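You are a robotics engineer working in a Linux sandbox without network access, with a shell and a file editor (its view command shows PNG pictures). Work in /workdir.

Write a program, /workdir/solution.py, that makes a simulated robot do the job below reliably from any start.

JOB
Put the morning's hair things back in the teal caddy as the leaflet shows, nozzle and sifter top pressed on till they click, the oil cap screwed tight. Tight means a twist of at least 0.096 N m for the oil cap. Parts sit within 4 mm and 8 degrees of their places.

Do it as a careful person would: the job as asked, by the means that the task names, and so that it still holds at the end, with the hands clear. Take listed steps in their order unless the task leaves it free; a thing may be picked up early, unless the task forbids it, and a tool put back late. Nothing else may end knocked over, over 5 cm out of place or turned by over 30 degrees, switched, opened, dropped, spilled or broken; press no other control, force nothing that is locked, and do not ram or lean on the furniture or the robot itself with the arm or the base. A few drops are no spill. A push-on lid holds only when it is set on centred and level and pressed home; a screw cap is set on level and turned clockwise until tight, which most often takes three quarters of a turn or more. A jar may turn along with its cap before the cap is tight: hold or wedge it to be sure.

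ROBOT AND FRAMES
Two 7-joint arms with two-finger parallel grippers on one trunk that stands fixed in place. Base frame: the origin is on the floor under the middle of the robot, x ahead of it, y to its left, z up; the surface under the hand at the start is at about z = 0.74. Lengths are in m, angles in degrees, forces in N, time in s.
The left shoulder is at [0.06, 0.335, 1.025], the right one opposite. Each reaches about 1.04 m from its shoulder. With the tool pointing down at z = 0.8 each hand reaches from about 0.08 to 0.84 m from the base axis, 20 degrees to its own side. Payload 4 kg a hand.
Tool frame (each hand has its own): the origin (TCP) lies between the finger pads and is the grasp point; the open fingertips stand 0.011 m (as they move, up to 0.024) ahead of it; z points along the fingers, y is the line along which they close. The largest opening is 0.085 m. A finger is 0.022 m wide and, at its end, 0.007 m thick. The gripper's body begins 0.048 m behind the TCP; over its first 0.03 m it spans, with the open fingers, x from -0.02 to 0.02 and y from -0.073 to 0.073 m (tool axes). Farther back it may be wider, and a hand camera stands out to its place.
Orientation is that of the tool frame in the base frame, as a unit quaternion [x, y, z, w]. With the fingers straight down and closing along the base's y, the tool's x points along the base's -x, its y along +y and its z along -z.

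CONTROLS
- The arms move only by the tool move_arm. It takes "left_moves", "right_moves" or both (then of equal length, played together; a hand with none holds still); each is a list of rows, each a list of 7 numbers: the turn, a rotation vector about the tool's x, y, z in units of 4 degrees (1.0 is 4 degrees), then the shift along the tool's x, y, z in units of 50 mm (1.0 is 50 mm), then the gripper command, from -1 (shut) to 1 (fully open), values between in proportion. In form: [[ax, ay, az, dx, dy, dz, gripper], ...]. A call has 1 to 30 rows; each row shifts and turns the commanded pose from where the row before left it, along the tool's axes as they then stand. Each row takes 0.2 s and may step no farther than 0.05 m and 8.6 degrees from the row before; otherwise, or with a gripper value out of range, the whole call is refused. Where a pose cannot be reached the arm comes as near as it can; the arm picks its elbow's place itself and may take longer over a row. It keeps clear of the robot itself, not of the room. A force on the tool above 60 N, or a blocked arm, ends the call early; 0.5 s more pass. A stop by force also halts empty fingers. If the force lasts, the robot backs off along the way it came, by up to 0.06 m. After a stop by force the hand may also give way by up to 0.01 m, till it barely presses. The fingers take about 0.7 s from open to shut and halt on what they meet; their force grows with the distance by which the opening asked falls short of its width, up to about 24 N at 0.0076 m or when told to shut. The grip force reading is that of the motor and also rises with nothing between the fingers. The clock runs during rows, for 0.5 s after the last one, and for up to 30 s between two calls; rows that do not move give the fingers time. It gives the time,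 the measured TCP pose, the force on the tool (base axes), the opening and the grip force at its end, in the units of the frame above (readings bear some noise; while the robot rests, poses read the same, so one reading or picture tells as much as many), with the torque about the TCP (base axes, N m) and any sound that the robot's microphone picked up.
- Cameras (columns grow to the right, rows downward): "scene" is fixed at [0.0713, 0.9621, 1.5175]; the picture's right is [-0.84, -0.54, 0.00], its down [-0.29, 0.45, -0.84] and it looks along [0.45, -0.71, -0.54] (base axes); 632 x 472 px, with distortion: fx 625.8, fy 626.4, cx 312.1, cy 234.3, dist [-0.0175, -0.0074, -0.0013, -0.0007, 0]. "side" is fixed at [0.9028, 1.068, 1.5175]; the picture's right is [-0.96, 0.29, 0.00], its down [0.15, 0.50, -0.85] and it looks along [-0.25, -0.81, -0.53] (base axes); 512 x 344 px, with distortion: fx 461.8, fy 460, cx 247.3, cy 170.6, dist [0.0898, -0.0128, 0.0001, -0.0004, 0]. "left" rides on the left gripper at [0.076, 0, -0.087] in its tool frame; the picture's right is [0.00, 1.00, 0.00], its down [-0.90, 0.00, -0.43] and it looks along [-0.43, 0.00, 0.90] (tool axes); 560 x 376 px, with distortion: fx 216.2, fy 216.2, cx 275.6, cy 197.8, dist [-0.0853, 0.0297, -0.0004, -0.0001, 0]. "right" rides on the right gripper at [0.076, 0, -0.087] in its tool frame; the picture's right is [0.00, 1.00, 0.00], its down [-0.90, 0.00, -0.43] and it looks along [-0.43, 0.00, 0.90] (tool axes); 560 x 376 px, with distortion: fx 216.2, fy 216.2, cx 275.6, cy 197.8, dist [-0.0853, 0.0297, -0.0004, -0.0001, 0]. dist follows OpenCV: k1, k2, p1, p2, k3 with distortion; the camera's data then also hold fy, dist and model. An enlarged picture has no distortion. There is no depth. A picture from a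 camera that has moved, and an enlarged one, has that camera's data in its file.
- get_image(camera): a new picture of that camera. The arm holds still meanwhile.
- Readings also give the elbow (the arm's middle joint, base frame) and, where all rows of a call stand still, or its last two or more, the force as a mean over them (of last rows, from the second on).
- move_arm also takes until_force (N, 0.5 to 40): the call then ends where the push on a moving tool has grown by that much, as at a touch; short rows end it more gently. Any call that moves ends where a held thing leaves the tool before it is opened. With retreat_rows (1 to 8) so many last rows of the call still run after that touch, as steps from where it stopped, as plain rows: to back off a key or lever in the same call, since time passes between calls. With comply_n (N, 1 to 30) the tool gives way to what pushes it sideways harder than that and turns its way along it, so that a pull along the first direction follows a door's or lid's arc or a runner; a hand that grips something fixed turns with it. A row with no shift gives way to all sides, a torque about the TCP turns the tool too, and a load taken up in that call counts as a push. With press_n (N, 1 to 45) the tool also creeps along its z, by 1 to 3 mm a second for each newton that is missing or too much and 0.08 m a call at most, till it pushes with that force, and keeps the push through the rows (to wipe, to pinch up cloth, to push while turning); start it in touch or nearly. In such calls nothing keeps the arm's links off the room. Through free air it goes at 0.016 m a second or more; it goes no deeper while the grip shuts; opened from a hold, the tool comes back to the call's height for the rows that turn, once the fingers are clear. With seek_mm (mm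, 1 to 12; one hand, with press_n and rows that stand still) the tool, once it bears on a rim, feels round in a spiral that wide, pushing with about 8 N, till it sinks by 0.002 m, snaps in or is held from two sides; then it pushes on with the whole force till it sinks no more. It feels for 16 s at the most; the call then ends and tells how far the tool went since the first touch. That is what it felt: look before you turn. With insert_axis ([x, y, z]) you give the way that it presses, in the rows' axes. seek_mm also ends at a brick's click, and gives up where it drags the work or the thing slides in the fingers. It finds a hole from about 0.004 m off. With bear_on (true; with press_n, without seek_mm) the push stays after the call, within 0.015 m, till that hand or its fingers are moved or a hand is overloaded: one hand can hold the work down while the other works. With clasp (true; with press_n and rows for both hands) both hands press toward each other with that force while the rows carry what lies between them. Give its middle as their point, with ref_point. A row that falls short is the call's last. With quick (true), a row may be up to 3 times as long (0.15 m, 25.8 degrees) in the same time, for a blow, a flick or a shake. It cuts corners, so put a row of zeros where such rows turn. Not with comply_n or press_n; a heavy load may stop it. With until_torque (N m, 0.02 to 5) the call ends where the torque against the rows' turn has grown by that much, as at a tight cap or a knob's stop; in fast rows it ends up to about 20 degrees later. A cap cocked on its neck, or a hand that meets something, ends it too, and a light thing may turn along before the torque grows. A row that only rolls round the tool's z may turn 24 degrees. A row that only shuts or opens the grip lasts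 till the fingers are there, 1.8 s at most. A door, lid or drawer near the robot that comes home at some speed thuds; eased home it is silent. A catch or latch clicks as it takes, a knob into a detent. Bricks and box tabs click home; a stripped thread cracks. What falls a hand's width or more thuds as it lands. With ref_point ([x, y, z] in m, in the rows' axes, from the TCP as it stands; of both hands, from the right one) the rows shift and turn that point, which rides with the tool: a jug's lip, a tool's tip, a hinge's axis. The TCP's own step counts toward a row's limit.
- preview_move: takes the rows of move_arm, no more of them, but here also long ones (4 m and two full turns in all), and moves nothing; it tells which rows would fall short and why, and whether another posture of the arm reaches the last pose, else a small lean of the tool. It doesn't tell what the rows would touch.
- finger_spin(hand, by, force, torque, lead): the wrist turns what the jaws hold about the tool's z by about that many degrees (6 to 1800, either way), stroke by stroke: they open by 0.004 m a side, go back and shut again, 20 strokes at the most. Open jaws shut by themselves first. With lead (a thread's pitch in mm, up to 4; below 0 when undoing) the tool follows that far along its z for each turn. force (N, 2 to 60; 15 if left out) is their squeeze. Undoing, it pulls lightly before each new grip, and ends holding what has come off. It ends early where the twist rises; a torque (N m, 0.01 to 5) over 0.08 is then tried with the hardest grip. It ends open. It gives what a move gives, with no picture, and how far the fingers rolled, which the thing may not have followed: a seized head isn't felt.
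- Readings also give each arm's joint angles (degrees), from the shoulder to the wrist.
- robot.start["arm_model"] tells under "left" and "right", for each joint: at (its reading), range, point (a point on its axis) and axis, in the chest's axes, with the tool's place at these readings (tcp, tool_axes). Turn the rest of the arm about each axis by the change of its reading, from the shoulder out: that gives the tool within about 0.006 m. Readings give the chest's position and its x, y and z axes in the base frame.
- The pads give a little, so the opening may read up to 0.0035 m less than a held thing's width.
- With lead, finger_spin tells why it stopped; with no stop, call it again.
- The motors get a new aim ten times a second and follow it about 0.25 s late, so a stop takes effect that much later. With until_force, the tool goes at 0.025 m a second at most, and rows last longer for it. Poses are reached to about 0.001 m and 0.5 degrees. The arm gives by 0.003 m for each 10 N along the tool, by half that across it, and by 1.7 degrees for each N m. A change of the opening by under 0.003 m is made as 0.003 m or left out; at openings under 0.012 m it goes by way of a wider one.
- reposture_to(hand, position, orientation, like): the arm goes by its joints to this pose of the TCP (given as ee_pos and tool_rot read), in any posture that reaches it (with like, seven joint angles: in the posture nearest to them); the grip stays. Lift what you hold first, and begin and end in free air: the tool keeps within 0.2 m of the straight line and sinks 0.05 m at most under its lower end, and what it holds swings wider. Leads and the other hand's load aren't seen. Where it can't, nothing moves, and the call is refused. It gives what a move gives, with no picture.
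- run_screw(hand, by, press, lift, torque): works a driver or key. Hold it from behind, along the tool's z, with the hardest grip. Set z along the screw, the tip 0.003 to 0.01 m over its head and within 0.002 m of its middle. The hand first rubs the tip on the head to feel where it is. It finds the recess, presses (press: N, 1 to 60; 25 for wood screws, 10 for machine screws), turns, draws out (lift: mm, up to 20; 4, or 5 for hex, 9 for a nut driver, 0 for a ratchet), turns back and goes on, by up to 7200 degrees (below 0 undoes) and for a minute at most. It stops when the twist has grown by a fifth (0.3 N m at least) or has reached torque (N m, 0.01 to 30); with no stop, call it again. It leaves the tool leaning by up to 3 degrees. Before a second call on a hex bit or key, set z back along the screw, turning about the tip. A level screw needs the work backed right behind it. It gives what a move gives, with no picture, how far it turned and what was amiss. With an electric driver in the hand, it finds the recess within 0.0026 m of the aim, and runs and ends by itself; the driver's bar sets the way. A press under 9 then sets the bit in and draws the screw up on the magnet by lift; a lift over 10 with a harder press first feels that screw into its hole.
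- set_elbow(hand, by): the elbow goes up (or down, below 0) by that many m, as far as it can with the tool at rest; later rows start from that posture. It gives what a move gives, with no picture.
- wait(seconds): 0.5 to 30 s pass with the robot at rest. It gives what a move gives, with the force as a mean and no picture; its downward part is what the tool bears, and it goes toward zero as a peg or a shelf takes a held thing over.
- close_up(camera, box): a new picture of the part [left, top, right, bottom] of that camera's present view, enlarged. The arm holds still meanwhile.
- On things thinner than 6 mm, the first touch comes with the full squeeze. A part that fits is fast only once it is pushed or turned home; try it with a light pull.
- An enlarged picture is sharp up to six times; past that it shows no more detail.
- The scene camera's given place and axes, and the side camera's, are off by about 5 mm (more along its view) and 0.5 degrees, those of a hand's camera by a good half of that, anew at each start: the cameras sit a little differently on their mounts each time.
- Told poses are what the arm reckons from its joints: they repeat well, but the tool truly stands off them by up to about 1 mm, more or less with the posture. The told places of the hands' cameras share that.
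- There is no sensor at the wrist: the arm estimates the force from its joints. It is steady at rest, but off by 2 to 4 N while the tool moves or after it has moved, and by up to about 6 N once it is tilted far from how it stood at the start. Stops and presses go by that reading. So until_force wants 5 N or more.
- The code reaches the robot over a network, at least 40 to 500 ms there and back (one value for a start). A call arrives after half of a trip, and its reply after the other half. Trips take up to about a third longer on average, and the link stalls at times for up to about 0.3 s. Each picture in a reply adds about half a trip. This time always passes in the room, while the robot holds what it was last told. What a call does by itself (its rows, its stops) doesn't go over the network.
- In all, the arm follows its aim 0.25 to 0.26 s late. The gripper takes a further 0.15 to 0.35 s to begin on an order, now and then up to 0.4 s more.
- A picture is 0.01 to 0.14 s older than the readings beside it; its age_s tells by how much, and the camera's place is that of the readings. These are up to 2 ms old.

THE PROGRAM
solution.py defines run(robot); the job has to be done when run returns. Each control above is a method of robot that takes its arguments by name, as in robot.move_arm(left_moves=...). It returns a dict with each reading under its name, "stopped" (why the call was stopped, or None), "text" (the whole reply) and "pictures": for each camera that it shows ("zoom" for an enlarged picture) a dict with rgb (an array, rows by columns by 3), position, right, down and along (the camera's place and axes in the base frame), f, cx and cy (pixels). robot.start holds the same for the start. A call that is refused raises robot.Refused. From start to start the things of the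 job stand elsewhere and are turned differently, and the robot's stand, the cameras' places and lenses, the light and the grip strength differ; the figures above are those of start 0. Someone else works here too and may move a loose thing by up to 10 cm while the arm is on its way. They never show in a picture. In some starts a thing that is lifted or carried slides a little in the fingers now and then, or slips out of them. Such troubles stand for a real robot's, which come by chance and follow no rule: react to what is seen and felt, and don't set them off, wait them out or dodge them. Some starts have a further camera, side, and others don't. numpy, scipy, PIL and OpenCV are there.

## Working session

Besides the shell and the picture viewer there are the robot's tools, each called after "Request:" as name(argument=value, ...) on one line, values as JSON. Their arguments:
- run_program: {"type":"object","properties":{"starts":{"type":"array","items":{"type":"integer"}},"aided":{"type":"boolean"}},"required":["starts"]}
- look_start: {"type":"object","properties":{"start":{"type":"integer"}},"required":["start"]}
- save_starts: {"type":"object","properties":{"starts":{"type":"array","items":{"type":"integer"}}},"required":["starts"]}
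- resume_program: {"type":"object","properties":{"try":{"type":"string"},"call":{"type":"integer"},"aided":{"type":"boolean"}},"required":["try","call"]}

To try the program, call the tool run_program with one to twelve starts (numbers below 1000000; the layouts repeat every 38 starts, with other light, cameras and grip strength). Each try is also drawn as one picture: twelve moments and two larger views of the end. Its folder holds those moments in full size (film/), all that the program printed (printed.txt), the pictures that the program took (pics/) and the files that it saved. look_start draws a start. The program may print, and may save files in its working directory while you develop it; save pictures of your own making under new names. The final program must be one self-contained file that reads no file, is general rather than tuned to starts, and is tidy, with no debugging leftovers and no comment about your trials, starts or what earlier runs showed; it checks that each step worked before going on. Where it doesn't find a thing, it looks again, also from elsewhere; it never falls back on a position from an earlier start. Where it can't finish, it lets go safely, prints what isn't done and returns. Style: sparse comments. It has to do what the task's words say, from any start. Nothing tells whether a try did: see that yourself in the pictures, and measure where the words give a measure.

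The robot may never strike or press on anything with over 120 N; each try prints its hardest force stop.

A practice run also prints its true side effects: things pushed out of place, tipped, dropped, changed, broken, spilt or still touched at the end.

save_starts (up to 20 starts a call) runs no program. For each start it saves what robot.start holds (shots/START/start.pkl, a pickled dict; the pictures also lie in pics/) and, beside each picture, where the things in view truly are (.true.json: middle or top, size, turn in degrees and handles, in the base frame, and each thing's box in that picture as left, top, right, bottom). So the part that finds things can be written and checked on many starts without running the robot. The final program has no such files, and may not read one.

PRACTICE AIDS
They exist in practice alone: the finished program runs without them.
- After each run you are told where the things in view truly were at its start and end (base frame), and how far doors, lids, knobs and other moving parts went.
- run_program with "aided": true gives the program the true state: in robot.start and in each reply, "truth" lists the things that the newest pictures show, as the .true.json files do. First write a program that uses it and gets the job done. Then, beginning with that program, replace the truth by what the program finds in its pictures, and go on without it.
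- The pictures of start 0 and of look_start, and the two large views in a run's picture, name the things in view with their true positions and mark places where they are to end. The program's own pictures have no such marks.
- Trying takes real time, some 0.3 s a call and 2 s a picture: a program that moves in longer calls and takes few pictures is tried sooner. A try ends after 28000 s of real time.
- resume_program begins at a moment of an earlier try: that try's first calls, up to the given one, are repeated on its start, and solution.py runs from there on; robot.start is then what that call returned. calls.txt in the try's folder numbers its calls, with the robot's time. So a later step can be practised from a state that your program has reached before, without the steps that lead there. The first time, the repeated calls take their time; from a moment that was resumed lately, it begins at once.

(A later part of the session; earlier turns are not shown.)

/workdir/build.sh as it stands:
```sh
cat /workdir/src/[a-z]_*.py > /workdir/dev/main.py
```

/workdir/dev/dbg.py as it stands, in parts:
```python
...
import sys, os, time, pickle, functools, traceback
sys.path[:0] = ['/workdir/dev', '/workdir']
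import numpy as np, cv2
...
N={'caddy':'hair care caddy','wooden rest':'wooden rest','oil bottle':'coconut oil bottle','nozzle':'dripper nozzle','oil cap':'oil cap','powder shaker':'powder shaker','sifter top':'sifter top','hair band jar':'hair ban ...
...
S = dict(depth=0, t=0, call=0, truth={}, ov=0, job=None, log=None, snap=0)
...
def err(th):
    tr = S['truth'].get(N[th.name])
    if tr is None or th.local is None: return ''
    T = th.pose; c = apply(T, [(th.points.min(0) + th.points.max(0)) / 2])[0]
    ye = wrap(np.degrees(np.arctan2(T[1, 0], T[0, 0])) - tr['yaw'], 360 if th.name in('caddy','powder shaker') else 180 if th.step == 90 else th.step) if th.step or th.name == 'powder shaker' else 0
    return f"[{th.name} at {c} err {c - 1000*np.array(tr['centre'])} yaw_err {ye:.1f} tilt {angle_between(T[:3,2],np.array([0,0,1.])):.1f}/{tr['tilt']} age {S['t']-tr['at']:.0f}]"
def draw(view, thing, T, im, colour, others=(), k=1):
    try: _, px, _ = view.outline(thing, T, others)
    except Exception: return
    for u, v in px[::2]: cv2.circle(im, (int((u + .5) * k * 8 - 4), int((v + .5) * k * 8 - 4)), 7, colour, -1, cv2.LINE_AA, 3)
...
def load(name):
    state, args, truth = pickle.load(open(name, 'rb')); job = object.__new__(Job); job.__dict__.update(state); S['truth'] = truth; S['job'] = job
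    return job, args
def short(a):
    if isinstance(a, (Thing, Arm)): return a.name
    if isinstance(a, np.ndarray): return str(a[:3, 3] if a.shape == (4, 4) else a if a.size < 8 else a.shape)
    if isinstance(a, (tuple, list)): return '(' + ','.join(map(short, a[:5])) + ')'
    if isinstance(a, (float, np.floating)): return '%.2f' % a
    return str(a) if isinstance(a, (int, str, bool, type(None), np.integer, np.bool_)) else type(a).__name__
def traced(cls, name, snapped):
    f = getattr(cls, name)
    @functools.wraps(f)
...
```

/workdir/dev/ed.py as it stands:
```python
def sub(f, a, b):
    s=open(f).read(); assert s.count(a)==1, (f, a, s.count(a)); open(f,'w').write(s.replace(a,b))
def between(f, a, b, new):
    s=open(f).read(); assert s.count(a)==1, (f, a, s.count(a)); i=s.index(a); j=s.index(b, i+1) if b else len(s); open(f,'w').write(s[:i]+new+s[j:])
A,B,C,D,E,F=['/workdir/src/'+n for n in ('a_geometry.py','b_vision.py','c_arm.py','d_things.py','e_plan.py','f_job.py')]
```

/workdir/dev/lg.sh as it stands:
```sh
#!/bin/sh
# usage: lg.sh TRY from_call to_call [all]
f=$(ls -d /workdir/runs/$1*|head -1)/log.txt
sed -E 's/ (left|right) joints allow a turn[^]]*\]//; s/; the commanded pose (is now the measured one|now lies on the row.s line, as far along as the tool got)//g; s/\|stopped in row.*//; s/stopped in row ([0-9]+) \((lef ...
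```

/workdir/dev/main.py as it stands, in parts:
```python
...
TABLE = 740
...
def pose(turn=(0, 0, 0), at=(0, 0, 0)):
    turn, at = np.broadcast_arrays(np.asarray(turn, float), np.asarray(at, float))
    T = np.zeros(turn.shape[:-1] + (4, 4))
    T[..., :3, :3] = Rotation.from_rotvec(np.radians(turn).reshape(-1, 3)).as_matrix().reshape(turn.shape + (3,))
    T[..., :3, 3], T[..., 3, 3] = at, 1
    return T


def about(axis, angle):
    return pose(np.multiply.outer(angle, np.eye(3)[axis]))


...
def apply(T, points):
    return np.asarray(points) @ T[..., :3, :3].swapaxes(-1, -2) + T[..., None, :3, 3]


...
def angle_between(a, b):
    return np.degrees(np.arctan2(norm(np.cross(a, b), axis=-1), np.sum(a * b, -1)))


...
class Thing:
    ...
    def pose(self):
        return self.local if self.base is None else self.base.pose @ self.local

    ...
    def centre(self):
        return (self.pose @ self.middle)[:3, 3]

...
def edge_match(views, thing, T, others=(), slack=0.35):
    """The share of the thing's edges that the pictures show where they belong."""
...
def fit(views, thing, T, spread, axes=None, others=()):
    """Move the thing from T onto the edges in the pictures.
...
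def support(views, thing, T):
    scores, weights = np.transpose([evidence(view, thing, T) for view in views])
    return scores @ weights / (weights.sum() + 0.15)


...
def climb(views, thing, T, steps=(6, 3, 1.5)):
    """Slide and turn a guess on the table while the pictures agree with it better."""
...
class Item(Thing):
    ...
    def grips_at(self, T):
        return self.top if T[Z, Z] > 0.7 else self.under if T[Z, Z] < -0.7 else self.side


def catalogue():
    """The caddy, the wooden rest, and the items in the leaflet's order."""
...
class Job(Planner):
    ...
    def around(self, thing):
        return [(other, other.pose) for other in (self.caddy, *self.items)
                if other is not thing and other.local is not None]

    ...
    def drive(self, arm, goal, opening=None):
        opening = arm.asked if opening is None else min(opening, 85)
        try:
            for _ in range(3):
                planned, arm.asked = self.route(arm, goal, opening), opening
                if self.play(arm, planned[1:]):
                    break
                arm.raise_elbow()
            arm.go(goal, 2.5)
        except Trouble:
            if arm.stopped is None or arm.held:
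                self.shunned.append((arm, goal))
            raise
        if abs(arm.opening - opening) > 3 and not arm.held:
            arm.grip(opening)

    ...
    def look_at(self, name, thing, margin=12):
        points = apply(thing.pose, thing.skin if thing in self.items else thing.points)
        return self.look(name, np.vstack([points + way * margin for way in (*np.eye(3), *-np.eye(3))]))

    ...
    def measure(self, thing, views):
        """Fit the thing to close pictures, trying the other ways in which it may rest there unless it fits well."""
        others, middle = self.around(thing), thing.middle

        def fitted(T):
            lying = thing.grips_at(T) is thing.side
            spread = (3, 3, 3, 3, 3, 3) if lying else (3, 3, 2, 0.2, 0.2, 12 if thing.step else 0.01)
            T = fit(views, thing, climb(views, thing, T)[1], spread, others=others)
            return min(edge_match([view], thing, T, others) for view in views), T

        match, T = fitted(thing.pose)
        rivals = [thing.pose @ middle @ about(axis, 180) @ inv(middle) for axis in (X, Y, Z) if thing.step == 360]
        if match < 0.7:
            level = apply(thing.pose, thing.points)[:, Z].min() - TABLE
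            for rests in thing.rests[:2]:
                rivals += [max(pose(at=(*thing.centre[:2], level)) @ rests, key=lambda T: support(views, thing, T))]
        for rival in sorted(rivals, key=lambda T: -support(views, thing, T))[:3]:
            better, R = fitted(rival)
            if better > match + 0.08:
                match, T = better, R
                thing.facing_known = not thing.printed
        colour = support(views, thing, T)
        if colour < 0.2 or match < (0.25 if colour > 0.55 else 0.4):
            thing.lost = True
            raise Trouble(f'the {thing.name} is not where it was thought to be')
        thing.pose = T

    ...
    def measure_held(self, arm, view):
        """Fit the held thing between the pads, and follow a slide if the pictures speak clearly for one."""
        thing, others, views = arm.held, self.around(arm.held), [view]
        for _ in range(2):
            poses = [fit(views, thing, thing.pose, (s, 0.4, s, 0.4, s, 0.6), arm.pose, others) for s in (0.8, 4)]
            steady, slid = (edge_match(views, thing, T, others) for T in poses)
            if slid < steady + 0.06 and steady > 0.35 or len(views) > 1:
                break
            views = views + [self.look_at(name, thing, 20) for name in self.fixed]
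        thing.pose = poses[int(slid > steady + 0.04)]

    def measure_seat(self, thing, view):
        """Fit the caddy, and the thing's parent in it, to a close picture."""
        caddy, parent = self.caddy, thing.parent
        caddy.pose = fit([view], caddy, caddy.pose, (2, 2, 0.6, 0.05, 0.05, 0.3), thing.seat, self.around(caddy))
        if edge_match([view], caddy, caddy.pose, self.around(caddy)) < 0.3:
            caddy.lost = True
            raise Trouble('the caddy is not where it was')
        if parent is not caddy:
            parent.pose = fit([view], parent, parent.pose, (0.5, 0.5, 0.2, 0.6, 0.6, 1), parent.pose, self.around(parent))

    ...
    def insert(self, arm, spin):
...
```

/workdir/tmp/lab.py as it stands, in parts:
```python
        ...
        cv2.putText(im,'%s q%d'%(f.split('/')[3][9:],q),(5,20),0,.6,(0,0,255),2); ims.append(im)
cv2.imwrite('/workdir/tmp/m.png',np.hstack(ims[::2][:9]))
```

```bash
cd /workdir && PYTHONPATH=dev python - <<'EOF'
from ed import *
sub(F,'''            if arm.stopped is None or arm.held:
                self.shunned.append((arm, goal))
''','''            self.shunned.append((arm, goal))
''')
sub('/workdir/dev/dbg.py','''S['job'] = job
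''','''S['job'] = job
    caddy, board, items = catalogue(); job.__dict__.setdefault('shunned', [])
    for old, new in zip((job.caddy, job.board, *job.items), (caddy, board, *items)):
        keep = {k: v for k, v in old.__dict__.items() if k in ('base', 'local', 'lost', 'parent', 'placed', 'fast', 'facing_known')}
        for arm in job.arms:
            for g in ('top', 'side', 'under'):
                if getattr(arm, 'grips', 0) is getattr(old, g, None): arm.grips = getattr(new, g)
        old.__dict__.update(new.__dict__); old.__dict__.update(keep)
    for n, v in job.first.items(): v.camera.noise = 0.15 if n in ('left', 'right') else 0.5
''')
EOF
sh build.sh; cat > /tmp/e.py <<'EOF'
import sys; sys.path.insert(0,'/workdir/dev')
from dbg import *
import glob,re
for f in sorted(glob.glob(sys.argv[1])):
    job,a=load(f); t0=time.process_time(); m=''
    try: job.measure(*a)
    except Trouble as e: m='TROUBLE'
    th=a[0]
    print(f[5:].replace('/snap/',' ')[:-12],re.sub(r'at \[.*?\] | age.*','',err(th)),[round(float(edge_match([v],th,th.pose,job.around(th))),2) for v in a[1]],'%.2f'%support(a[1],th,th.pose),'%.1fs'%(time.process_time()-t0),m)
EOF
python /tmp/e.py 'runs/016*/snap/*_measure.pkl'
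```

```text
016_start0 005 [oil bottle err [-0.3 -1.   1.6] yaw_err -89.9 tilt 0.1/0 [0.7, 0.54] 0.83 1.4s 
016_start0 016 [nozzle err [ 1.2 -1.2  1. ] yaw_err 0.0 tilt 0.0/0 [0.9, 0.98] 0.93 0.3s 
016_start0 027 [oil cap err [-0.   0.1  1. ] yaw_err 0.0 tilt 0.3/0 [0.79, 0.94] 0.68 0.3s 
016_start0 040 [powder shaker err [-0.1  0.5 -0.2] yaw_err -30.0 tilt 0.3/0 [0.73] 0.94 0.2s 
016_start0 043 [powder shaker err [-0.1  0.3  0.3] yaw_err -4.2 tilt 0.4/0 [0.74, 0.64] 1.01 1.9s 
016_start0 046 [powder shaker err [0.1 0.2 0.6] yaw_err 1.6 tilt 0.6/0 [0.7, 0.74] 1.00 0.5s 
016_start0 049 [powder shaker err [-0.   0.2  0.5] yaw_err 1.9 tilt 0.6/0 [0.72, 0.7] 1.00 1.9s 
016_start0 054 [powder shaker err [-0.3 -0.  -0.3] yaw_err 2.3 tilt 0.2/0 [0.8, 0.71] 1.03 0.6s 
016_start0 060 [powder shaker err [-0.3 -0.5  0.2] yaw_err -162.0 tilt 0.2/0 [0.74] 0.88 0.3s 
016_start0 063 [powder shaker err [-0.2 -0.5 -0. ] yaw_err 0.0 tilt 0.1/0 [0.7, 0.62] 0.92 1.7s 
016_start0 070 [powder shaker err [ 1.  -0.8  1. ] yaw_err 3.3 tilt 0.2/0 [0.79, 0.53] 0.87 1.7s 
016_start0 080 [sifter top err [36.8 82.1  0. ] yaw_err 0.0 tilt 0.0/0 [0.36, 0.02] 0.44 1.0s TROUBLE
016_start1 005 [oil bottle err [0.6 1.1 0.4] yaw_err 0.3 tilt 0.2/0 [0.62, 0.64] 0.89 1.1s 
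016_start1 016 [nozzle err [-21.8  -3.5   0.5] yaw_err 0.0 tilt 0.0/0 [0.0, 0.03] -0.05 1.2s TROUBLE
016_start1 020 [nozzle err [ 7.7 82.7  0.5] yaw_err 0.0 tilt 0.0/0 [0.56, 0.0] 0.33 1.0s TROUBLE
016_start1 024 [nozzle err [-0.1  0.8  1.8] yaw_err 0.0 tilt 0.0/0 [0.97, 0.95] 0.83 0.3s 
016_start1 034 [oil cap err [ 0.7 -0.3  0.7] yaw_err 0.0 tilt 0.3/0 [0.71, 0.8] 0.91 0.3s 
016_start1 047 [powder shaker err [-18. -11.   1.] yaw_err -6.9 tilt 0.0/0 [0.12] -0.01 0.8s TROUBLE
016_start1 050 [powder shaker err [-0.6 -1.7  0.7] yaw_err 1.9 tilt 0.1/0 [0.71] 0.77 0.3s 
016_start1 055 [powder shaker err [-0.5 -1.6  0.9] yaw_err 1.2 tilt 0.1/0 [0.77, 0.59] 1.01 1.8s 
016_start1 065 [sifter top err [-0.8 -1.1  0.7] yaw_err 0.0 tilt 0.1/0 [0.88, 0.94] 0.94 0.3s 
016_start1 075 [hair band jar err [0.7 0.7 0.7] yaw_err 0.0 tilt 0.1/0 [0.84, 0.91] 0.92 0.3s 
016_start1 085 [hairbrush err [-1.5 -1.   2.5] yaw_err -0.4 tilt 87.9/90 [0.82, 0.85] 0.90 0.9s 
016_start2 005 [oil bottle err [1.4 0.6 0.4] yaw_err -89.9 tilt 0.4/0 [0.73, 0.69] 0.79 0.9s 
016_start2 016 [nozzle err [ 5.4 -1.   7.2] yaw_err 0.0 tilt 0.0/110 [0.59, 0.47] 0.69 0.7s 
016_start2 020 [nozzle err [4.3 2.9 6.8] yaw_err 0.0 tilt 0.0/110 [0.54, 0.53] 0.69 0.7s 
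016_start2 024 [nozzle err [3.  3.8 6.5] yaw_err 0.0 tilt 0.0/110 [0.5, 0.52] 0.70 0.8s 
016_start2 028 [nozzle err [1.1 4.9 4.8] yaw_err 0.0 tilt 0.0/110 [0.47, 0.58] 0.67 0.9s 
016_start4 005 [oil bottle err [-0.2 -1.4  0.7] yaw_err -0.1 tilt 0.1/0 [0.77, 0.68] 0.81 1.2s 
016_start4 016 [nozzle err [ 0.9 -1.   0.7] yaw_err 0.0 tilt 0.1/0 [0.92, 0.95] 0.89 0.4s 
016_start4 026 [oil cap err [-0.4 -1.4  0.3] yaw_err 0.0 tilt 0.1/0 [0.89, 0.92] 0.91 0.4s 
016_start4 039 [powder shaker err [-0.8 -0.4  0.4] yaw_err 0.8 tilt 0.1/0 [0.69] 0.89 1.2s 
016_start4 044 [powder shaker err [ 0.1 -0.9  0.4] yaw_err -0.6 tilt 0.1/0 [0.79, 0.8] 0.99 0.5s 
016_start4 054 [sifter top err [-0.7 -0.4  0.4] yaw_err 0.0 tilt 0.0/0 [0.9, 0.93] 0.94 0.3s 
016_start4 064 [hair band jar err [-1.2 -0.3  0.6] yaw_err 0.0 tilt 0.1/0 [0.91, 0.94] 0.93 0.3s 
016_start4 074 [hairbrush err [-1.  -0.5  1.1] yaw_err 0.4 tilt 88.3/90 [0.93, 0.93] 0.88 1.2s 
```

```bash
cd /workdir && cat > /tmp/f.py <<'EOF'
import sys; sys.path.insert(0,'/workdir/dev')
from dbg import *
job,(th,views)=load('runs/016_start2/snap/016_measure.pkl')
print(S['truth'][N['nozzle']]); others=job.around(th)
level=0
res=[]
for T in pose(at=(*th.centre[:2],0))@th.rests[1][::3]:
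    s0=support(views,th,T); s,C=climb(views,th,T); R=fit(views,th,C,(3,3,3,3,3,3),others=others)
    m=[round(float(edge_match([v],th,R,others)),2) for v in views]
    print(np.degrees(np.arctan2(T[1,2],T[0,2])).round(),'%.2f %.2f'%(s0,s),m,np.degrees(np.arctan2(R[1,2],R[0,2])).round(),angle_between(R[:3,2],np.array([0,0,1.])).round(),(R@th.middle)[:3,3]); res.append((min(m),R))
R=max(res,key=lambda r:r[0])[1]
ims=[]
for v in views:
    im=np.ascontiguousarray(v.rgb[...,::-1]).copy(); draw(v,th,R,im,(0,0,255)); draw(v,th,th.pose,im,(255,0,0)); ims.append(im)
cv2.imwrite('/tmp/m.png',np.hstack(ims))
EOF
python /tmp/f.py
```

```text
{'name': 'dripper nozzle', 'centre': [0.487, 0.419, 0.748], 'size': [0.02, 0.02, 0.029], 'yaw': 64.0, 'tilt': 110, 'foot_top_z': [0.73, 0.766], 'at': 122.2}
90.0 0.45 0.63 [0.54, 0.52] 99.0 110.0 [491.5 423.4 748.1]
126.0 0.49 0.86 [0.88, 0.93] 167.0 110.0 [487.4 419.2 748.6]
162.0 0.56 0.86 [0.88, 0.93] 167.0 110.0 [487.4 419.2 748.6]
-162.0 0.51 0.81 [0.88, 0.93] 167.0 110.0 [487.4 419.2 748.6]
-126.0 0.46 0.63 [0.56, 0.58] -162.0 110.0 [487.5 414.7 746.9]
-90.0 0.48 0.54 [0.54, 0.51] -90.0 109.0 [491.6 414.3 749.6]
-54.0 0.56 0.66 [0.55, 0.49] -11.0 107.0 [492.7 418.3 750.3]
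-18.0 0.64 0.66 [0.55, 0.49] -11.0 107.0 [492.7 418.3 750.3]
18.0 0.62 0.66 [0.55, 0.49] -11.0 107.0 [492.7 418.3 750.3]
54.0 0.50 0.64 [0.59, 0.45] 10.0 108.0 [491.2 417.3 749.8]
```

View /tmp/m.png

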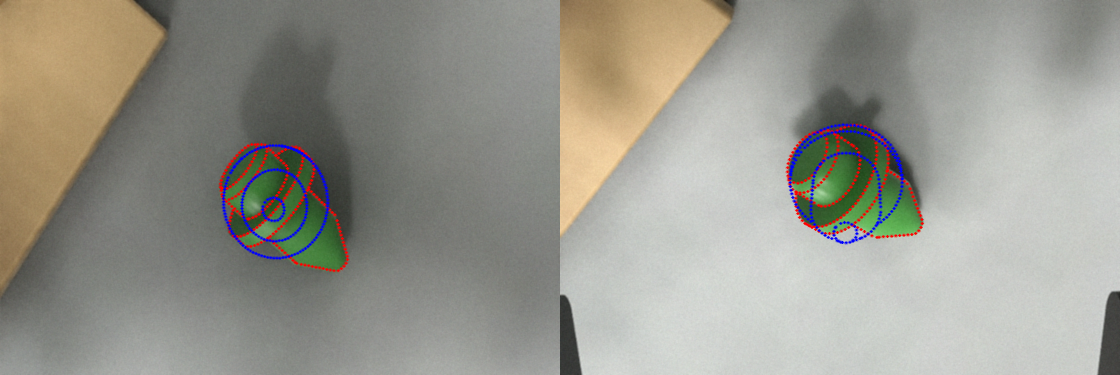

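```bash
cd /workdir && PYTHONPATH=dev python - <<'EOF'
from ed import *
between(F,'''        def fitted(T):''','''        colour = support(''','''        def fitted(T):
            lying = thing.grips_at(T) is thing.side
            spread = (3, 3, 3, 3, 3, 3) if lying else (3, 3, 2, 0.2, 0.2, 12 if thing.step else 0.01)
            T = fit(views, thing, T, spread, others=others)
            return min(edge_match([view], thing, T, others) for view in views), T

        colour, T = climb(views, thing, thing.pose)
        match, T = fitted(T)
        rivals = [thing.pose @ middle @ about(axis, 180) @ inv(middle) for axis in (X, Y, Z) if thing.step == 360]
        if match < 0.7 and colour < 0.8:
            place = pose(at=(*thing.centre[:2], apply(thing.pose, thing.points)[:, Z].min() - TABLE))
            rivals += [place @ rest for rests in thing.rests[:2] for rest in rests[::4]]
        for score, rival in sorted((climb(views, thing, rival) for rival in rivals), key=lambda pair: -pair[0])[:2]:
            better, rival = fitted(rival) if score > colour - 0.1 else (0, None)
            if better > match + 0.08:
                match, T = better, rival
                thing.facing_known = not thing.printed
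''')
EOF
sh build.sh; python /tmp/e.py 'runs/016_start2/snap/*_measure.pkl';  python /tmp/e.py 'runs/015*/snap/*_measure.pkl'; cat > /tmp/g.py <<'EOF'
import sys; sys.path.insert(0,'/workdir/dev')
from dbg import *
import glob,re
def tiperr(th):
    tr=S['truth'][N[th.name]]; c=apply(th.pose,[(th.points.min(0)+th.points.max(0))/2])[0]
    return '%s %.1f/%d'%(c-1000*np.array(tr['centre']),angle_between(th.pose[:3,2],np.array([0,0,1.])),tr['tilt'])
for f in sorted(glob.glob(sys.argv[1])):
    job,(arm,views,*_)=load(f); th=arm.held; views=views if isinstance(views,list) else [views]
    o=job.around(th); s=f[5:].replace('/snap/',' ')[:-17]+' '+th.name[-6:]+' '+tiperr(th); T0=th.pose
    for k in .8,4:
        th.pose=fit(views,th,T0,(k,.4,k,.4,k,.6),arm.pose,o); s+=' | %s %.2f'%(tiperr(th),edge_match(views,th,th.pose,o))
    print(re.sub(' +',' ',s))
EOF
python /tmp/g.py 'runs/016_start[124]/snap/*measure_held.pkl'
```

```text
016_start2 005 [oil bottle err [1.4 0.6 0.4] yaw_err -89.9 tilt 0.4/0 [0.73, 0.69] 0.79 1.9s 
016_start2 016 [nozzle err [0.4 0.2 0.6] yaw_err 0.0 tilt 109.7/110 [0.88, 0.94] 0.86 1.3s 
016_start2 020 [nozzle err [-0.3  0.4 -0.5] yaw_err 0.0 tilt 109.7/110 [0.94, 0.94] 0.87 1.2s 
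016_start2 024 [nozzle err [-0.6  0.4  0.4] yaw_err 0.0 tilt 109.9/110 [0.94, 0.93] 0.87 1.3s 
016_start2 028 [nozzle err [-0.  -0.2 -0.1] yaw_err 0.0 tilt 109.6/110 [0.94, 0.96] 0.84 1.3s 
015_start31 005 [oil bottle err [-0.7  0.   1.2] yaw_err -89.6 tilt 0.3/0 [0.79, 0.69] 0.89 0.3s 
015_start31 016 [nozzle err [-1.  -0.1  1.7] yaw_err 0.0 tilt 0.0/0 [0.93, 0.96] 0.91 0.4s 
015_start31 026 [oil cap err [-0.1 -0.5  1.4] yaw_err 0.0 tilt 0.1/0 [0.9, 0.81] 0.69 0.3s 
015_start31 039 [powder shaker err [-0.2 -0.1  1.6] yaw_err -2.2 tilt 0.3/0 [0.79] 0.88 0.3s 
015_start31 044 [powder shaker err [-0.2 -0.4  1.1] yaw_err -0.6 tilt 0.0/0 [0.81, 0.79] 1.08 0.5s 
015_start31 054 [sifter top err [-0.2  0.1  1.4] yaw_err 0.0 tilt 0.1/0 [0.88, 0.91] 0.94 0.2s 
015_start31 065 [hair band jar err [-0.  53.4  0. ] yaw_err 0.0 tilt 0.0/0 [0.27, 0.04] 0.39 1.3s TROUBLE
015_start31 069 [hair band jar err [-0.1 -0.2  1.7] yaw_err 0.0 tilt 0.3/0 [0.88, 0.95] 0.92 0.3s 
015_start31 079 [hairbrush err [-0.6 -1.1  1.9] yaw_err -0.4 tilt 88.3/90 [0.93, 0.95] 0.86 0.5s 
015_start31 091 [comb err [-1.2  0.8  0.4] yaw_err -0.2 tilt 88.7/90 [0.89, 0.94] 0.89 0.4s 
015_start31 095 [comb err [-0.5  0.1  1.7] yaw_err -0.5 tilt 88.3/90 [0.94, 0.94] 0.89 0.5s 
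015_start31 099 [comb err [-0.4 -0.1  0.9] yaw_err -0.4 tilt 88.6/90 [0.91, 0.91] 0.89 0.5s 
016_start1 009 bottle [0.9 1. 0.4] 0.2/0 | [0.4 0.1 0.4] 0.7/0 0.69 | [ 0.2 0. -0. ] 0.6/0 0.78
016_start1 011 bottle [0.4 0.6 0.3] 0.2/1 | [ 0.6 0.6 -0. ] 0.4/1 0.75 | [ 0.5 0.5 -0.3] 0.5/1 0.74
016_start1 027 nozzle [1.1 1.2 2.1] 0.3/0 | [1.3 0.6 1.4] 0.2/0 0.98 | [0.7 0.6 0.4] 0.8/0 0.97
016_start1 029 nozzle [0. 0.1 0.3] 0.1/1 | [0. 0.1 0.3] 0.2/1 0.96 | [-0.2 0.1 -0.1] 0.4/1 0.99
016_start1 037 il cap [0.6 1. 0.8] 0.4/1 | [0.5 0.4 0.2] 0.4/1 0.94 | [0.4 0.4 0.1] 0.4/1 0.94
016_start1 039 il cap [-0.1 0.1 -0.2] 0.1/1 | [-0.1 0. -0.2] 0.2/1 0.91 | [-0.1 0. -0.1] 0.2/1 0.91
016_start1 058 shaker [ 0.4 -1. 1.2] 0.2/0 | [ 0. -1.3 0.6] 0.1/0 0.79 | [-0.1 -1.2 0.1] 0.1/0 0.78
016_start1 060 shaker [-0.5 -1.3 1.3] 0.1/0 | [-0.3 -1.5 0.8] 0.0/0 0.77 | [-0.4 -1.4 0.5] 0.0/0 0.77
016_start1 068 er top [ 0.8 -0.9 1.2] 0.1/0 | [ 0.9 -1.4 1.5] 0.2/0 0.81 | [ 0.9 -1.4 1.5] 0.2/0 0.82
016_start1 070 er top [ 0.8 -1.2 1.8] 0.3/0 | [ 0.7 -1.2 1.8] 0.3/0 0.84 | [ 0.7 -1.2 1.8] 0.3/0 0.84
016_start1 078 nd jar [0. 0.5 1.2] 0.1/0 | [0.9 0.6 1.2] 0.2/0 0.96 | [1. 0.7 1.3] 0.3/0 0.96
016_start1 080 nd jar [0.9 0.8 0.6] 0.3/1 | [0.6 0.5 0.3] 0.4/1 0.98 | [0.6 0.5 0.3] 0.4/1 0.98
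016_start1 087 rbrush [-0.5 -0.3 -1. ] 60.3/60 | [-0.1 -0.2 0.7] 59.6/60 0.84 | [-0.1 -0.3 0.8] 59.6/60 0.81
016_start1 090 rbrush [ 0.7 0.4 -0.7] 0.3/1 | [ 0. 1.1 -0. ] 0.8/1 0.83 | [-0. 1.3 -0.5] 0.9/1 0.89
016_start1 092 rbrush [ 0.8 1.2 -3.4] 0.1/0 | [ 0.4 1.9 -2. ] 0.7/0 0.88 | [ 0.6 1.3 -0.6] 0.7/0 0.90
016_start2 009 bottle [ 0.2 0.8 -0.8] 0.2/0 | [0.2 0.6 0. ] 0.5/0 0.73 | [0.3 0.5 1.6] 0.1/0 0.65
016_start2 011 bottle [ 0.8 -0.5 -4.1] 0.2/3 | [ 0.7 -0.6 -5.7] 0.7/3 0.62 | [ 1. 0.2 -9.4] 0.7/3 0.68
016_start2 031 nozzle [4.5 6.7 4.7] 0.1/106 | [4.3 7.6 4.3] 0.8/106 0.37 | [3.8 8.2 2.8] 1.6/106 0.40
016_start4 009 bottle [-0.6 -1.7 -1.4] 0.1/0 | [-0.2 -1.7 -1.7] 0.5/0 0.68 | [ 0. -1.7 -1.3] 0.7/0 0.72
016_start4 011 bottle [ 0.5 -1.5 0.7] 0.2/2 | [ 0.6 -1.4 0.3] 0.8/2 0.70 | [ 0. -1.4 -0.7] 1.2/2 0.73
016_start4 019 nozzle [-0.4 -1. -0.7] 0.2/0 | [ 0. -0.4 -0.8] 0.5/0 0.96 | [ 0.1 -0.4 -0.6] 0.4/0 0.96
016_start4 021 nozzle [ 0.9 -1.3 -0.3] 0.1/1 | [ 0.8 -1.3 -0.4] 0.2/1 0.97 | [ 0.7 -1.5 -0.7] 0.5/1 0.97
016_start4 029 il cap [ 0.9 -1.2 -0.8] 0.2/0 | [ 0.3 -1.1 -0.7] 0.6/0 0.97 | [ 0.3 -1.1 -0.8] 0.6/0 0.96
016_start4 031 il cap [-0.4 -1.6 -0.1] 0.4/0 | [-0.4 -1.6 -0.1] 0.5/0 0.98 | [-0.4 -1.6 -0.1] 0.5/0 0.98
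016_start4 047 shaker [ 0.1 -2. 0.6] 0.1/0 | [-0.1 -1.6 1.3] 0.2/0 0.68 | [-0.1 -1.7 1.8] 0.2/0 0.73
016_start4 049 shaker [ 0. -1. 1.3] 0.4/1 | [ 0.2 -1.1 1.5] 0.3/1 0.73 | [ 0.2 -1.1 1.7] 0.3/1 0.72
016_start4 057 er top [-0.6 0.7 0.4] 0.4/0 | [-0. 0.2 0.4] 0.5/0 0.85 | [-0. 0.2 0.4] 0.5/0 0.85
016_start4 059 er top [-1. 0.2 0.6] 0.3/0 | [-1. 0.2 0.5] 0.3/0 0.86 | [-1. 0.2 0.5] 0.3/0 0.86
016_start4 067 nd jar [ 0.2 -0.5 -0.2] 0.1/0 | [-0.1 0. -0. ] 0.2/0 0.99 | [-0.1 0.1 0. ] 0.1/0 0.98
016_start4 069 nd jar [-0.5 -0. 0.9] 0.2/0 | [-0.4 -0.2 0.7] 0.2/0 0.98 | [-0.4 -0.2 0.6] 0.2/0 0.98
016_start4 076 rbrush [-0.9 -0.9 -2.3] 60.4/61 | [-0.8 -0.7 -0.9] 59.2/61 0.84 | [-0.8 -0.5 2.2] 62.6/61 0.87
016_start4 078 rbrush [-0.4 -1.3 -0.9] 59.2/61 | [-0.3 -1.3 0.7] 60.6/61 0.74 | [-0.2 -0.8 0.8] 60.8/61 0.74
016_start4 081 rbrush [-0.2 -6.1 -1.4] 59.5/61 | [-0.2 -3.9 0. ] 59.0/61 0.54 | [-0.2 -0.8 1. ] 60.7/61 0.70
016_start4 084 rbrush [-0.2 -5.9 -1.2] 59.7/61 | [-0.2 -3.6 0.2] 59.5/61 0.58 | [-0.2 -0.9 1. ] 60.8/61 0.70
016_start4 087 rbrush [-0.2 -6.5 -1.5] 59.2/61 | [-0.2 -3.9 -0.2] 58.3/61 0.72 | [-0.1 -0.9 0.9] 60.7/61 0.70
```

```bash
cd /workdir && PYTHONPATH=dev python - <<'EOF'
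from ed import *
between(F,'''        thing, others, views = arm.held''','''    def measure_seat(''','''        thing, others = arm.held, self.around(arm.held)
        views = [view] + [self.look_at(name, thing, 20) for name in self.fixed]
        poses = [fit(views, thing, thing.pose, (s, 0.4, s, 0.4, s, 0.6), arm.pose, others) for s in (1, 4)]
        steady, slid = (edge_match(views + views[:1], thing, T, others) for T in poses)
        thing.pose = poses[int(slid > steady + 0.05)]

''')
EOF
sh build.sh
```

```text
(no output)
```

Request:
run_program(starts=[2,5,11,19], aided=true)

```text
start 2: the program ran to its end; ended at 33 s after 20 calls; force stops 0; side effects: none; picture: runs/017_start2/film.png
truly, at the start (base frame, m): hair care caddy middle [0.623, 0.164, 0.774], turned -10.0 degrees; coconut oil bottle middle [0.646, 0.316, 0.794], turned -37.0 degrees; powder shaker middle [0.675, -0.06, 0.798], turned -133.0 degrees; hair band jar middle [0.706, 0.025, 0.769], turned 176.0 degrees; small hairbrush middle [0.461, -0.139, 0.752], turned -73.0 degrees; wide-tooth comb middle [0.624, 0.458, 0.759], turned -100.0 degrees; dripper nozzle middle [0.487, 0.419, 0.748], turned 64.0 degrees; oil cap middle [0.416, 0.293, 0.762], turned 142.0 degrees; sifter top middle [0.391, 0.158, 0.75], turned -76.0 degrees; wooden rest middle [0.62, 0.436, 0.748], turned -100.0 degrees; medium heated roller middle [0.538, 0.61, 0.771], turned 90.0 degrees; large heated roller middle [0.608, 0.61, 0.771], turned 90.0 degrees; heater lead middle [0.631, 0.575, 0.743]; small heated roller middle [0.678, 0.61, 0.771], turned 90.0 degrees; large heated roller middle [0.538, 0.68, 0.771], turned 90.0 degrees; small heated roller middle [0.608, 0.68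, 0.771], turned 90.0 degrees
truly, at the end (base frame, m): hair care caddy middle [0.623, 0.164, 0.774], turned -10.0 degrees; coconut oil bottle middle [0.646, 0.316, 0.794], turned -37.0 degrees; powder shaker middle [0.675, -0.06, 0.798], turned -133.0 degrees; hair band jar middle [0.706, 0.025, 0.769], turned 176.0 degrees; small hairbrush middle [0.461, -0.139, 0.752], turned -73.0 degrees; wide-tooth comb middle [0.624, 0.458, 0.759], turned -100.0 degrees; dripper nozzle middle [0.487, 0.419, 0.748], turned 64.0 degrees; oil cap middle [0.416, 0.293, 0.762], turned 142.0 degrees; sifter top middle [0.391, 0.158, 0.75], turned -76.0 degrees
Giving up: the right arm was stopped on its way.
Not done: oil bottle, nozzle, oil cap, powder shaker, sifter top, hair band jar, hairbrush, comb.
sim 33 s, real 40 s, calls 20

start 5: the program ran to its end; ended at 448 s after 223 calls; force stops 2, the hardest at 88 N; side effects: none; picture: runs/017_start5/film.png
truly, at the start (base frame, m): hair care caddy middle [0.732, -0.053, 0.774], turned -3.0 degrees; coconut oil bottle middle [0.754, 0.102, 0.794], turned 176.0 degrees; powder shaker middle [0.537, -0.05, 0.798], turned 71.0 degrees; hair band jar middle [0.461, -0.103, 0.769], turned -162.0 degrees; small hairbrush middle [0.754, -0.276, 0.752], turned -123.0 degrees; wide-tooth comb middle [0.735, 0.379, 0.759], turned -99.0 degrees; dripper nozzle middle [0.573, 0.246, 0.754], turned -80.0 degrees; oil cap middle [0.736, 0.174, 0.762], turned -52.0 degrees; sifter top middle [0.59, -0.209, 0.75], turned -35.0 degrees
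truly, at the end (base frame, m): hair care caddy middle [0.732, -0.053, 0.774], turned -3.0 degrees; coconut oil bottle middle [0.563, -0.156, 0.76], turned 46.0 degrees; powder shaker middle [0.503, 0.008, 0.761], turned -99.0 degrees; hair band jar middle [0.461, -0.103, 0.769], turned -162.0 degrees; small hairbrush middle [0.754, -0.276, 0.752], turned -123.0 degrees; wide-tooth comb middle [0.735, 0.379, 0.759], turned -99.0 degrees; oil cap middle [0.517, -0.111, 0.76], turned 46.0 degrees; sifter top middle [0.573, -0.236, 0.75], turned -48.0 degrees
Trying again: the oil cap did not go in.
Trying again: the oil cap did not go in.
Trying again: the oil cap did not go in.
Trying again: the oil cap did not go in.
Trying again: the left arm was stopped on its way.
Trying again: the left arm was stopped on its way.
Trying again: the oil cap does not sit in its place.
Giving up: the fingers did not close on the oil cap.
Not done: oil cap, powder shaker, sifter top, hair band jar, hairbrush, comb.
sim 448 s, real 698 s, calls 223

start 11: the program ran to its end; ended at 541 s after 358 calls; force stops 0; side effects: hc comb is still touched; picture: runs/017_start11/film.png
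truly, at the start (base frame, m): hair care caddy middle [0.698, 0.246, 0.774], turned -91.0 degrees; coconut oil bottle middle [0.613, -0.028, 0.794], turned -90.0 degrees; powder shaker middle [0.454, 0.07, 0.798], turned -98.0 degrees; hair band jar middle [0.715, 0.059, 0.769], turned 61.0 degrees; small hairbrush middle [0.566, -0.145, 0.752], turned -80.0 degrees; wide-tooth comb middle [0.638, 0.484, 0.759], turned -80.0 degrees; dripper nozzle middle [0.596, 0.031, 0.754], turned -31.0 degrees; oil cap middle [0.53, 0.361, 0.762], turned -1.0 degrees; sifter top middle [0.722, -0.252, 0.75], turned 33.0 degrees
truly, at the end (base frame, m): hair care caddy middle [0.698, 0.246, 0.774], turned -91.0 degrees; coconut oil bottle middle [0.67, 0.329, 0.808], turned -93.0 degrees; powder shaker middle [0.666, 0.166, 0.812], turned -92.0 degrees; hair band jar middle [0.665, 0.247, 0.783], turned 45.0 degrees; small hairbrush middle [0.737, 0.29, 0.839], turned -91.0 degrees; wide-tooth comb middle [0.638, 0.485, 0.783], turned -81.0 degrees; dripper nozzle middle [0.67, 0.329, 0.869], turned -3.0 degrees; oil cap middle [0.67, 0.329, 0.867], turned -1.0 degrees; sifter top middle [0.666, 0.166, 0.869], turned 122.0 degrees; wooden rest middle [0.641, 0.462, 0.748], turned -80.0 degrees; heater lead middle [0.681, 0.575, 0.743]; medium heated roller middle [0.588, 0.61, 0.771], turned 90.0 degrees; large heated roller middle [0.658, 0.61, 0.771], turned 90.0 degrees; small heated roller middle [0.728, 0.61, 0.771], turned 90.0 degrees; large heated roller middle [0.588, 0.68, 0.771], turned 90.0 degrees; small heated roller middle [0.658, 0.68, 0.771], turned 90.0 degrees
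Trying again: the fingers did not close on the oil cap.
Trying again: there is no room to set the comb down.
Trying again: there is no room to set the comb down.
Trying again: there is no room to set the comb down.
Trying again: there is no room to set the comb down.
Trying again: there is no room to set the comb down.
Trying again: there is no room to set the comb down.
Trying again: there is no room to set the comb down.
Giving up: there is no room to set the comb down.
Giving up: there is no clear way for the left hand.
Not done: comb.
sim 517 s, real 776 s, calls 358

start 19: the program ran to its end; ended at 821 s after 483 calls; force stops 0; side effects: none; picture: runs/017_start19/film.png
truly, at the start (base frame, m): hair care caddy middle [0.653, -0.025, 0.774], turned 146.0 degrees; coconut oil bottle middle [0.434, -0.056, 0.794], turned 51.0 degrees; powder shaker middle [0.603, -0.284, 0.798], turned 104.0 degrees; hair band jar middle [0.757, -0.378, 0.769], turned 111.0 degrees; small hairbrush middle [0.602, -0.398, 0.752], turned -89.0 degrees; wide-tooth comb middle [0.574, 0.288, 0.759], turned -92.0 degrees; dripper nozzle middle [0.533, 0.17, 0.754], turned -34.0 degrees; oil cap middle [0.393, 0.1, 0.762], turned 130.0 degrees; sifter top middle [0.458, -0.232, 0.75], turned 175.0 degrees; wooden rest middle [0.573, 0.265, 0.748], turned -92.0 degrees
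truly, at the end (base frame, m): hair care caddy middle [0.653, -0.025, 0.774], turned 146.0 degrees; coconut oil bottle middle [0.738, -0.046, 0.808], turned -35.0 degrees; powder shaker middle [0.602, 0.046, 0.812], turned 146.0 degrees; hair band jar middle [0.672, 0.002, 0.783], turned -50.0 degrees; small hairbrush middle [0.456, -0.024, 0.758], turned -89.0 degrees; wide-tooth comb middle [0.574, 0.288, 0.759], turned -92.0 degrees; oil cap middle [0.738, -0.046, 0.867], turned 95.0 degrees; sifter top middle [0.602, 0.046, 0.869], turned 176.0 degrees
Trying again: the hair band jar slipped out of the fingers.
Trying again: there is no clear way for the right hand.
Trying again: the hairbrush is not where it was thought to be.
Trying again: the hairbrush slipped out of the fingers.
Trying again: the fingers did not close on the hairbrush.
Trying again: the fingers did not close on the hairbrush.
Trying again: the fingers did not close on the hairbrush.
Trying again: the fingers did not close on the hairbrush.
Trying again: the fingers did not close on the hairbrush.
Giving up: the fingers did not close on the hairbrush.
Not done: hairbrush, comb.
sim 821 s, real 1173 s, calls 483
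```

```bash
cd /workdir; grep -E "STOP|raised" runs/017_start2/log.txt | head -3 | cut -c1-500; sh dev/lg.sh 017_start2 12 18 | cut -c1-170;  grep -n -E "put |raised" runs/017_start5/log.txt | awk '{$1="";print}' | uniq -f1 | head -8 | cut -c1-100
```

```text
  29.9 c18           > move_arm right_moves=3 -> [ 278.3 -315.7 1106.2] o=85.3 F=[0.9 0.2 1.8] Tz=0.00 q=[  49  -19   32  108    8   86 -125] STOP stopped in row 3 (right hand): the arm was blocked (upper arm on something outside); the commanded pose is now the measured one right joints allow a turn about the tool's z of: [60.0, -360.0]|the right upper arm leant on something, up to 18 N|stops so far: 1|stopped in row 3 (right hand): the arm was blocked (upper arm on something outside); the comma
  29.9 c18           raised Trouble the right arm was stopped on its way
  29.9 c18         raised Trouble the right arm was stopped on its way
c13 > right=17 -> [599.5 55.2 978.7] o=85.3 F=[1.3 -1.4 1.4] q=[42 43 32 66 -47 69 -104] 
c16 > right=12 -> [327.4 -291.8 1110.9] o=85.3 F=[-1.7 -0.8 2. ] q=[49 -12 36 104 3 82 -118] 
c17 > set_elbow hand=right by=0.15 -> [328.5 -290.7 1110.1] o=85.3 F=[0.6 -1.1 -0.4] q=[49 -12 36 103 3 83 -118] right hand out of reach, approached as far as the arm can
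c18 > right=3 -> [278.3 -315.7 1106.2] o=85.3 F=[0.9 0.2 1.8] q=[49 -19 32 108 8 86 -125] STOP r3 the arm was blocked (upper arm on something outside)|the right upper arm
c18 raised Trouble the right arm was stopped on its way
c18 withdraw 
 76.6 c41 put oil bottle
 144.9 c77 = put None cpu 5.1 [oil bottle at [648.5 -79.1 808. ] err [-0.5 -1.1 -0. ] yaw_err 0.0 ti
 144.9 c77 put nozzle
 202.2 c103 = put None cpu 3.7 [nozzle at [648.4 -78.6 869.4] err [-0.6 0.4 0.4] yaw_err 0.0 tilt 0.
 202.2 c103 put oil cap
 258.9 c128 raised Trouble the oil cap did not go in
 294.3 c144 raised Trouble the oil cap did not go in
 330.4 c160 raised Trouble the oil cap did not go in
```

```bash
cd /workdir && sh dev/lg.sh 017_start5 108 130 | cut -c1-190; sh dev/lg.sh 017_start5 176 190 | cut -c1-190 | grep -v fit | head -30
```

```text
c108 > left=2 -> [728.6 173.1 832.2] o=69.8 F=[0.7 -1.9 -0.4] q=[11 57 -7 54 9 61 -18] 
c109 fit oil cap moved [-0.1 0.1 1.2] [0.2 -0. -0. ] match [0.88, 0.73] 048_oil_cap
c109 = measure None [oil cap at [737. 173.4 762.4] err [1. -0.6 0.4] yaw_err 0.0 tilt 0.2/0]
c110 > left=1 -> [729.1 172.7 825.1] o=44.6 F=[0.9 0.1 -0.4] q=[11 58 -7 54 9 61 -19] 
c111 > left=1 -> [730.2 173.4 821.7] o=44.6 F=[-0.1 0.3 -0.1] q=[11 58 -7 54 9 60 -19] 
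c112 > left=4 until_force=8 -> [734.5 173.6 784.8] o=44.6 F=[0.2 0.1 -0.9] q=[11 62 -6 54 9 57 -19] 
c113 > left=1 -> [734.9 173.1 785.7] o=29.2 F=[0.1 0.5 0.4] q=[11 61 -7 55 9 57 -19] 
c114 > left=3 -> [734.9 173.4 810.1] o=29.2 F=[0.6 -0.2 -1.2] q=[11 60 -8 54 10 60 -19] 
c114 = choose_seat 345
c114 insert left 345 
c115 > left=16 -> [644.4 -77.7 949.9] o=29.2 F=[0.6 0. -1.6] q=[34 58 -9 30 10 84 -21] 
c116 > left=1 -> [646. -77.8 948.5] o=29.2 F=[-0.2 0. -1.3] q=[34 59 -9 30 10 84 -21] 
c117 fit oil bottle moved [0.2 0. 0.1] [0.5 -0.2 -0.8] match [0.77] 050_oil_bottle
c119 fit oil cap moved [-2.5 -0.8 -0.7] [-0.5 0.1 0. ] match [0.68, 0.92, 1.0] 051_oil_cap
c119 fit oil cap moved [-2.5 -0.8 -0.7] [-0.6 0. 0. ] match [0.68, 0.91, 1.0] 052_oil_cap
c120 > left=1 -> [648.5 -78. 938.3] o=29.2 F=[-0.5 -0.4 -0.4] q=[34 59 -8 31 11 83 -21] 
c121 fit oil bottle moved [0.1 -0.2 0. ] [-0.4 0.1 0.5] match [0.79] 054_oil_bottle
c123 fit oil cap moved [-0. 0.2 -0.4] [0.2 -0.5 -0.1] match [0.75, 0.97, 1.0] 055_oil_cap
c123 fit oil cap moved [0. 0.2 -0.4] [0.2 -0.6 -0.1] match [0.77, 0.96, 1.0] 056_oil_cap
c124 > left=1 -> [649.4 -78.3 934.3] o=29.2 F=[0.1 0. -0.2] q=[34 60 -9 29 10 84 -21] 
c125 > left=7 until_force=7 -> [650.2 -78.2 910.2] o=29.2 F=[-0.3 -0.8 -0.5] q=[34 61 -8 33 10 80 -21] STOP r7 touch
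c126 > left=10 press_n=10 insert_axis=[-0.13, 0.0, 0.99] seek_mm=3 -> [649.3 -78.9 910. ] o=29.2 F=[0.3 -0.6 6.4] q=[34 60 -8 34 10 79 -22] |the left tool went since the first touch: [-0.000
c127 > left=3 until_force=10 -> [647.9 -78.5 906.4] o=29.2 F=[0. 0.5 -2.1] q=[34 60 -8 35 10 78 -21] STOP r3 touch
c128 > left=3 -> [647.3 -79.1 952.2] o=29.2 F=[0.7 -0.1 -2.5] q=[34 60 -8 26 9 87 -20] 
c128 raised Trouble the oil cap did not go in
c128 = choose_seat 345
c128 insert left 345 
c129 > left=1 -> [650. -78.5 951.7] o=29.2 F=[0.3 -0.2 -2.1] q=[34 60 -8 25 9 87 -20] 
c130 fit oil bottle moved [0.1 0.1 0. ] [-0.2 -0. -0.1] match [0.36] 058_oil_bottle
c177 choose_stand left oil cap [0. 0. 740.] 056_choose_stand
c177 = choose_stand [430. -30. 740.]
c178 > left=16 -> [440.4 -45.7 894. ] o=28.4 F=[-0.4 0.4 1.5] q=[36 35 -13 89 10 51 3] STOP r16 the force on the tool passed its limit at 60 N (the readings are from after the stop)|stops so
c178 raised Trouble the left arm was stopped on its way
c178 = choose_seat None
c178 set_down left 
c181 choose_stand left oil cap [0. 0. 740.] 059_choose_stand
c181 = choose_stand [430. 0. 740.]
c182 > left=19 -> [429. -9.3 891.8] o=28.4 F=[0.1 -0.5 -1.5] q=[62 38 24 85 -5 62 -106] STOP r19 the force on the tool passed its limit at 88 N (the readings are from after the stop)|stops s
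c182 raised Trouble the left arm was stopped on its way
c182 = choose_seat 0
c182 insert left 0 
c183 > left=13 -> [649. -75.3 949.4] o=28.4 F=[0.4 -0.2 -2.4] q=[39 57 8 33 -1 81 -32] |stops so far: 2, the hardest at 88 N
c187 > left=1 -> [650. -76.2 935.1] o=28.4 F=[0.4 0.5 -1. ] q=[40 55 8 40 0 75 -33] |stops so far: 2, the hardest at 88 N
```

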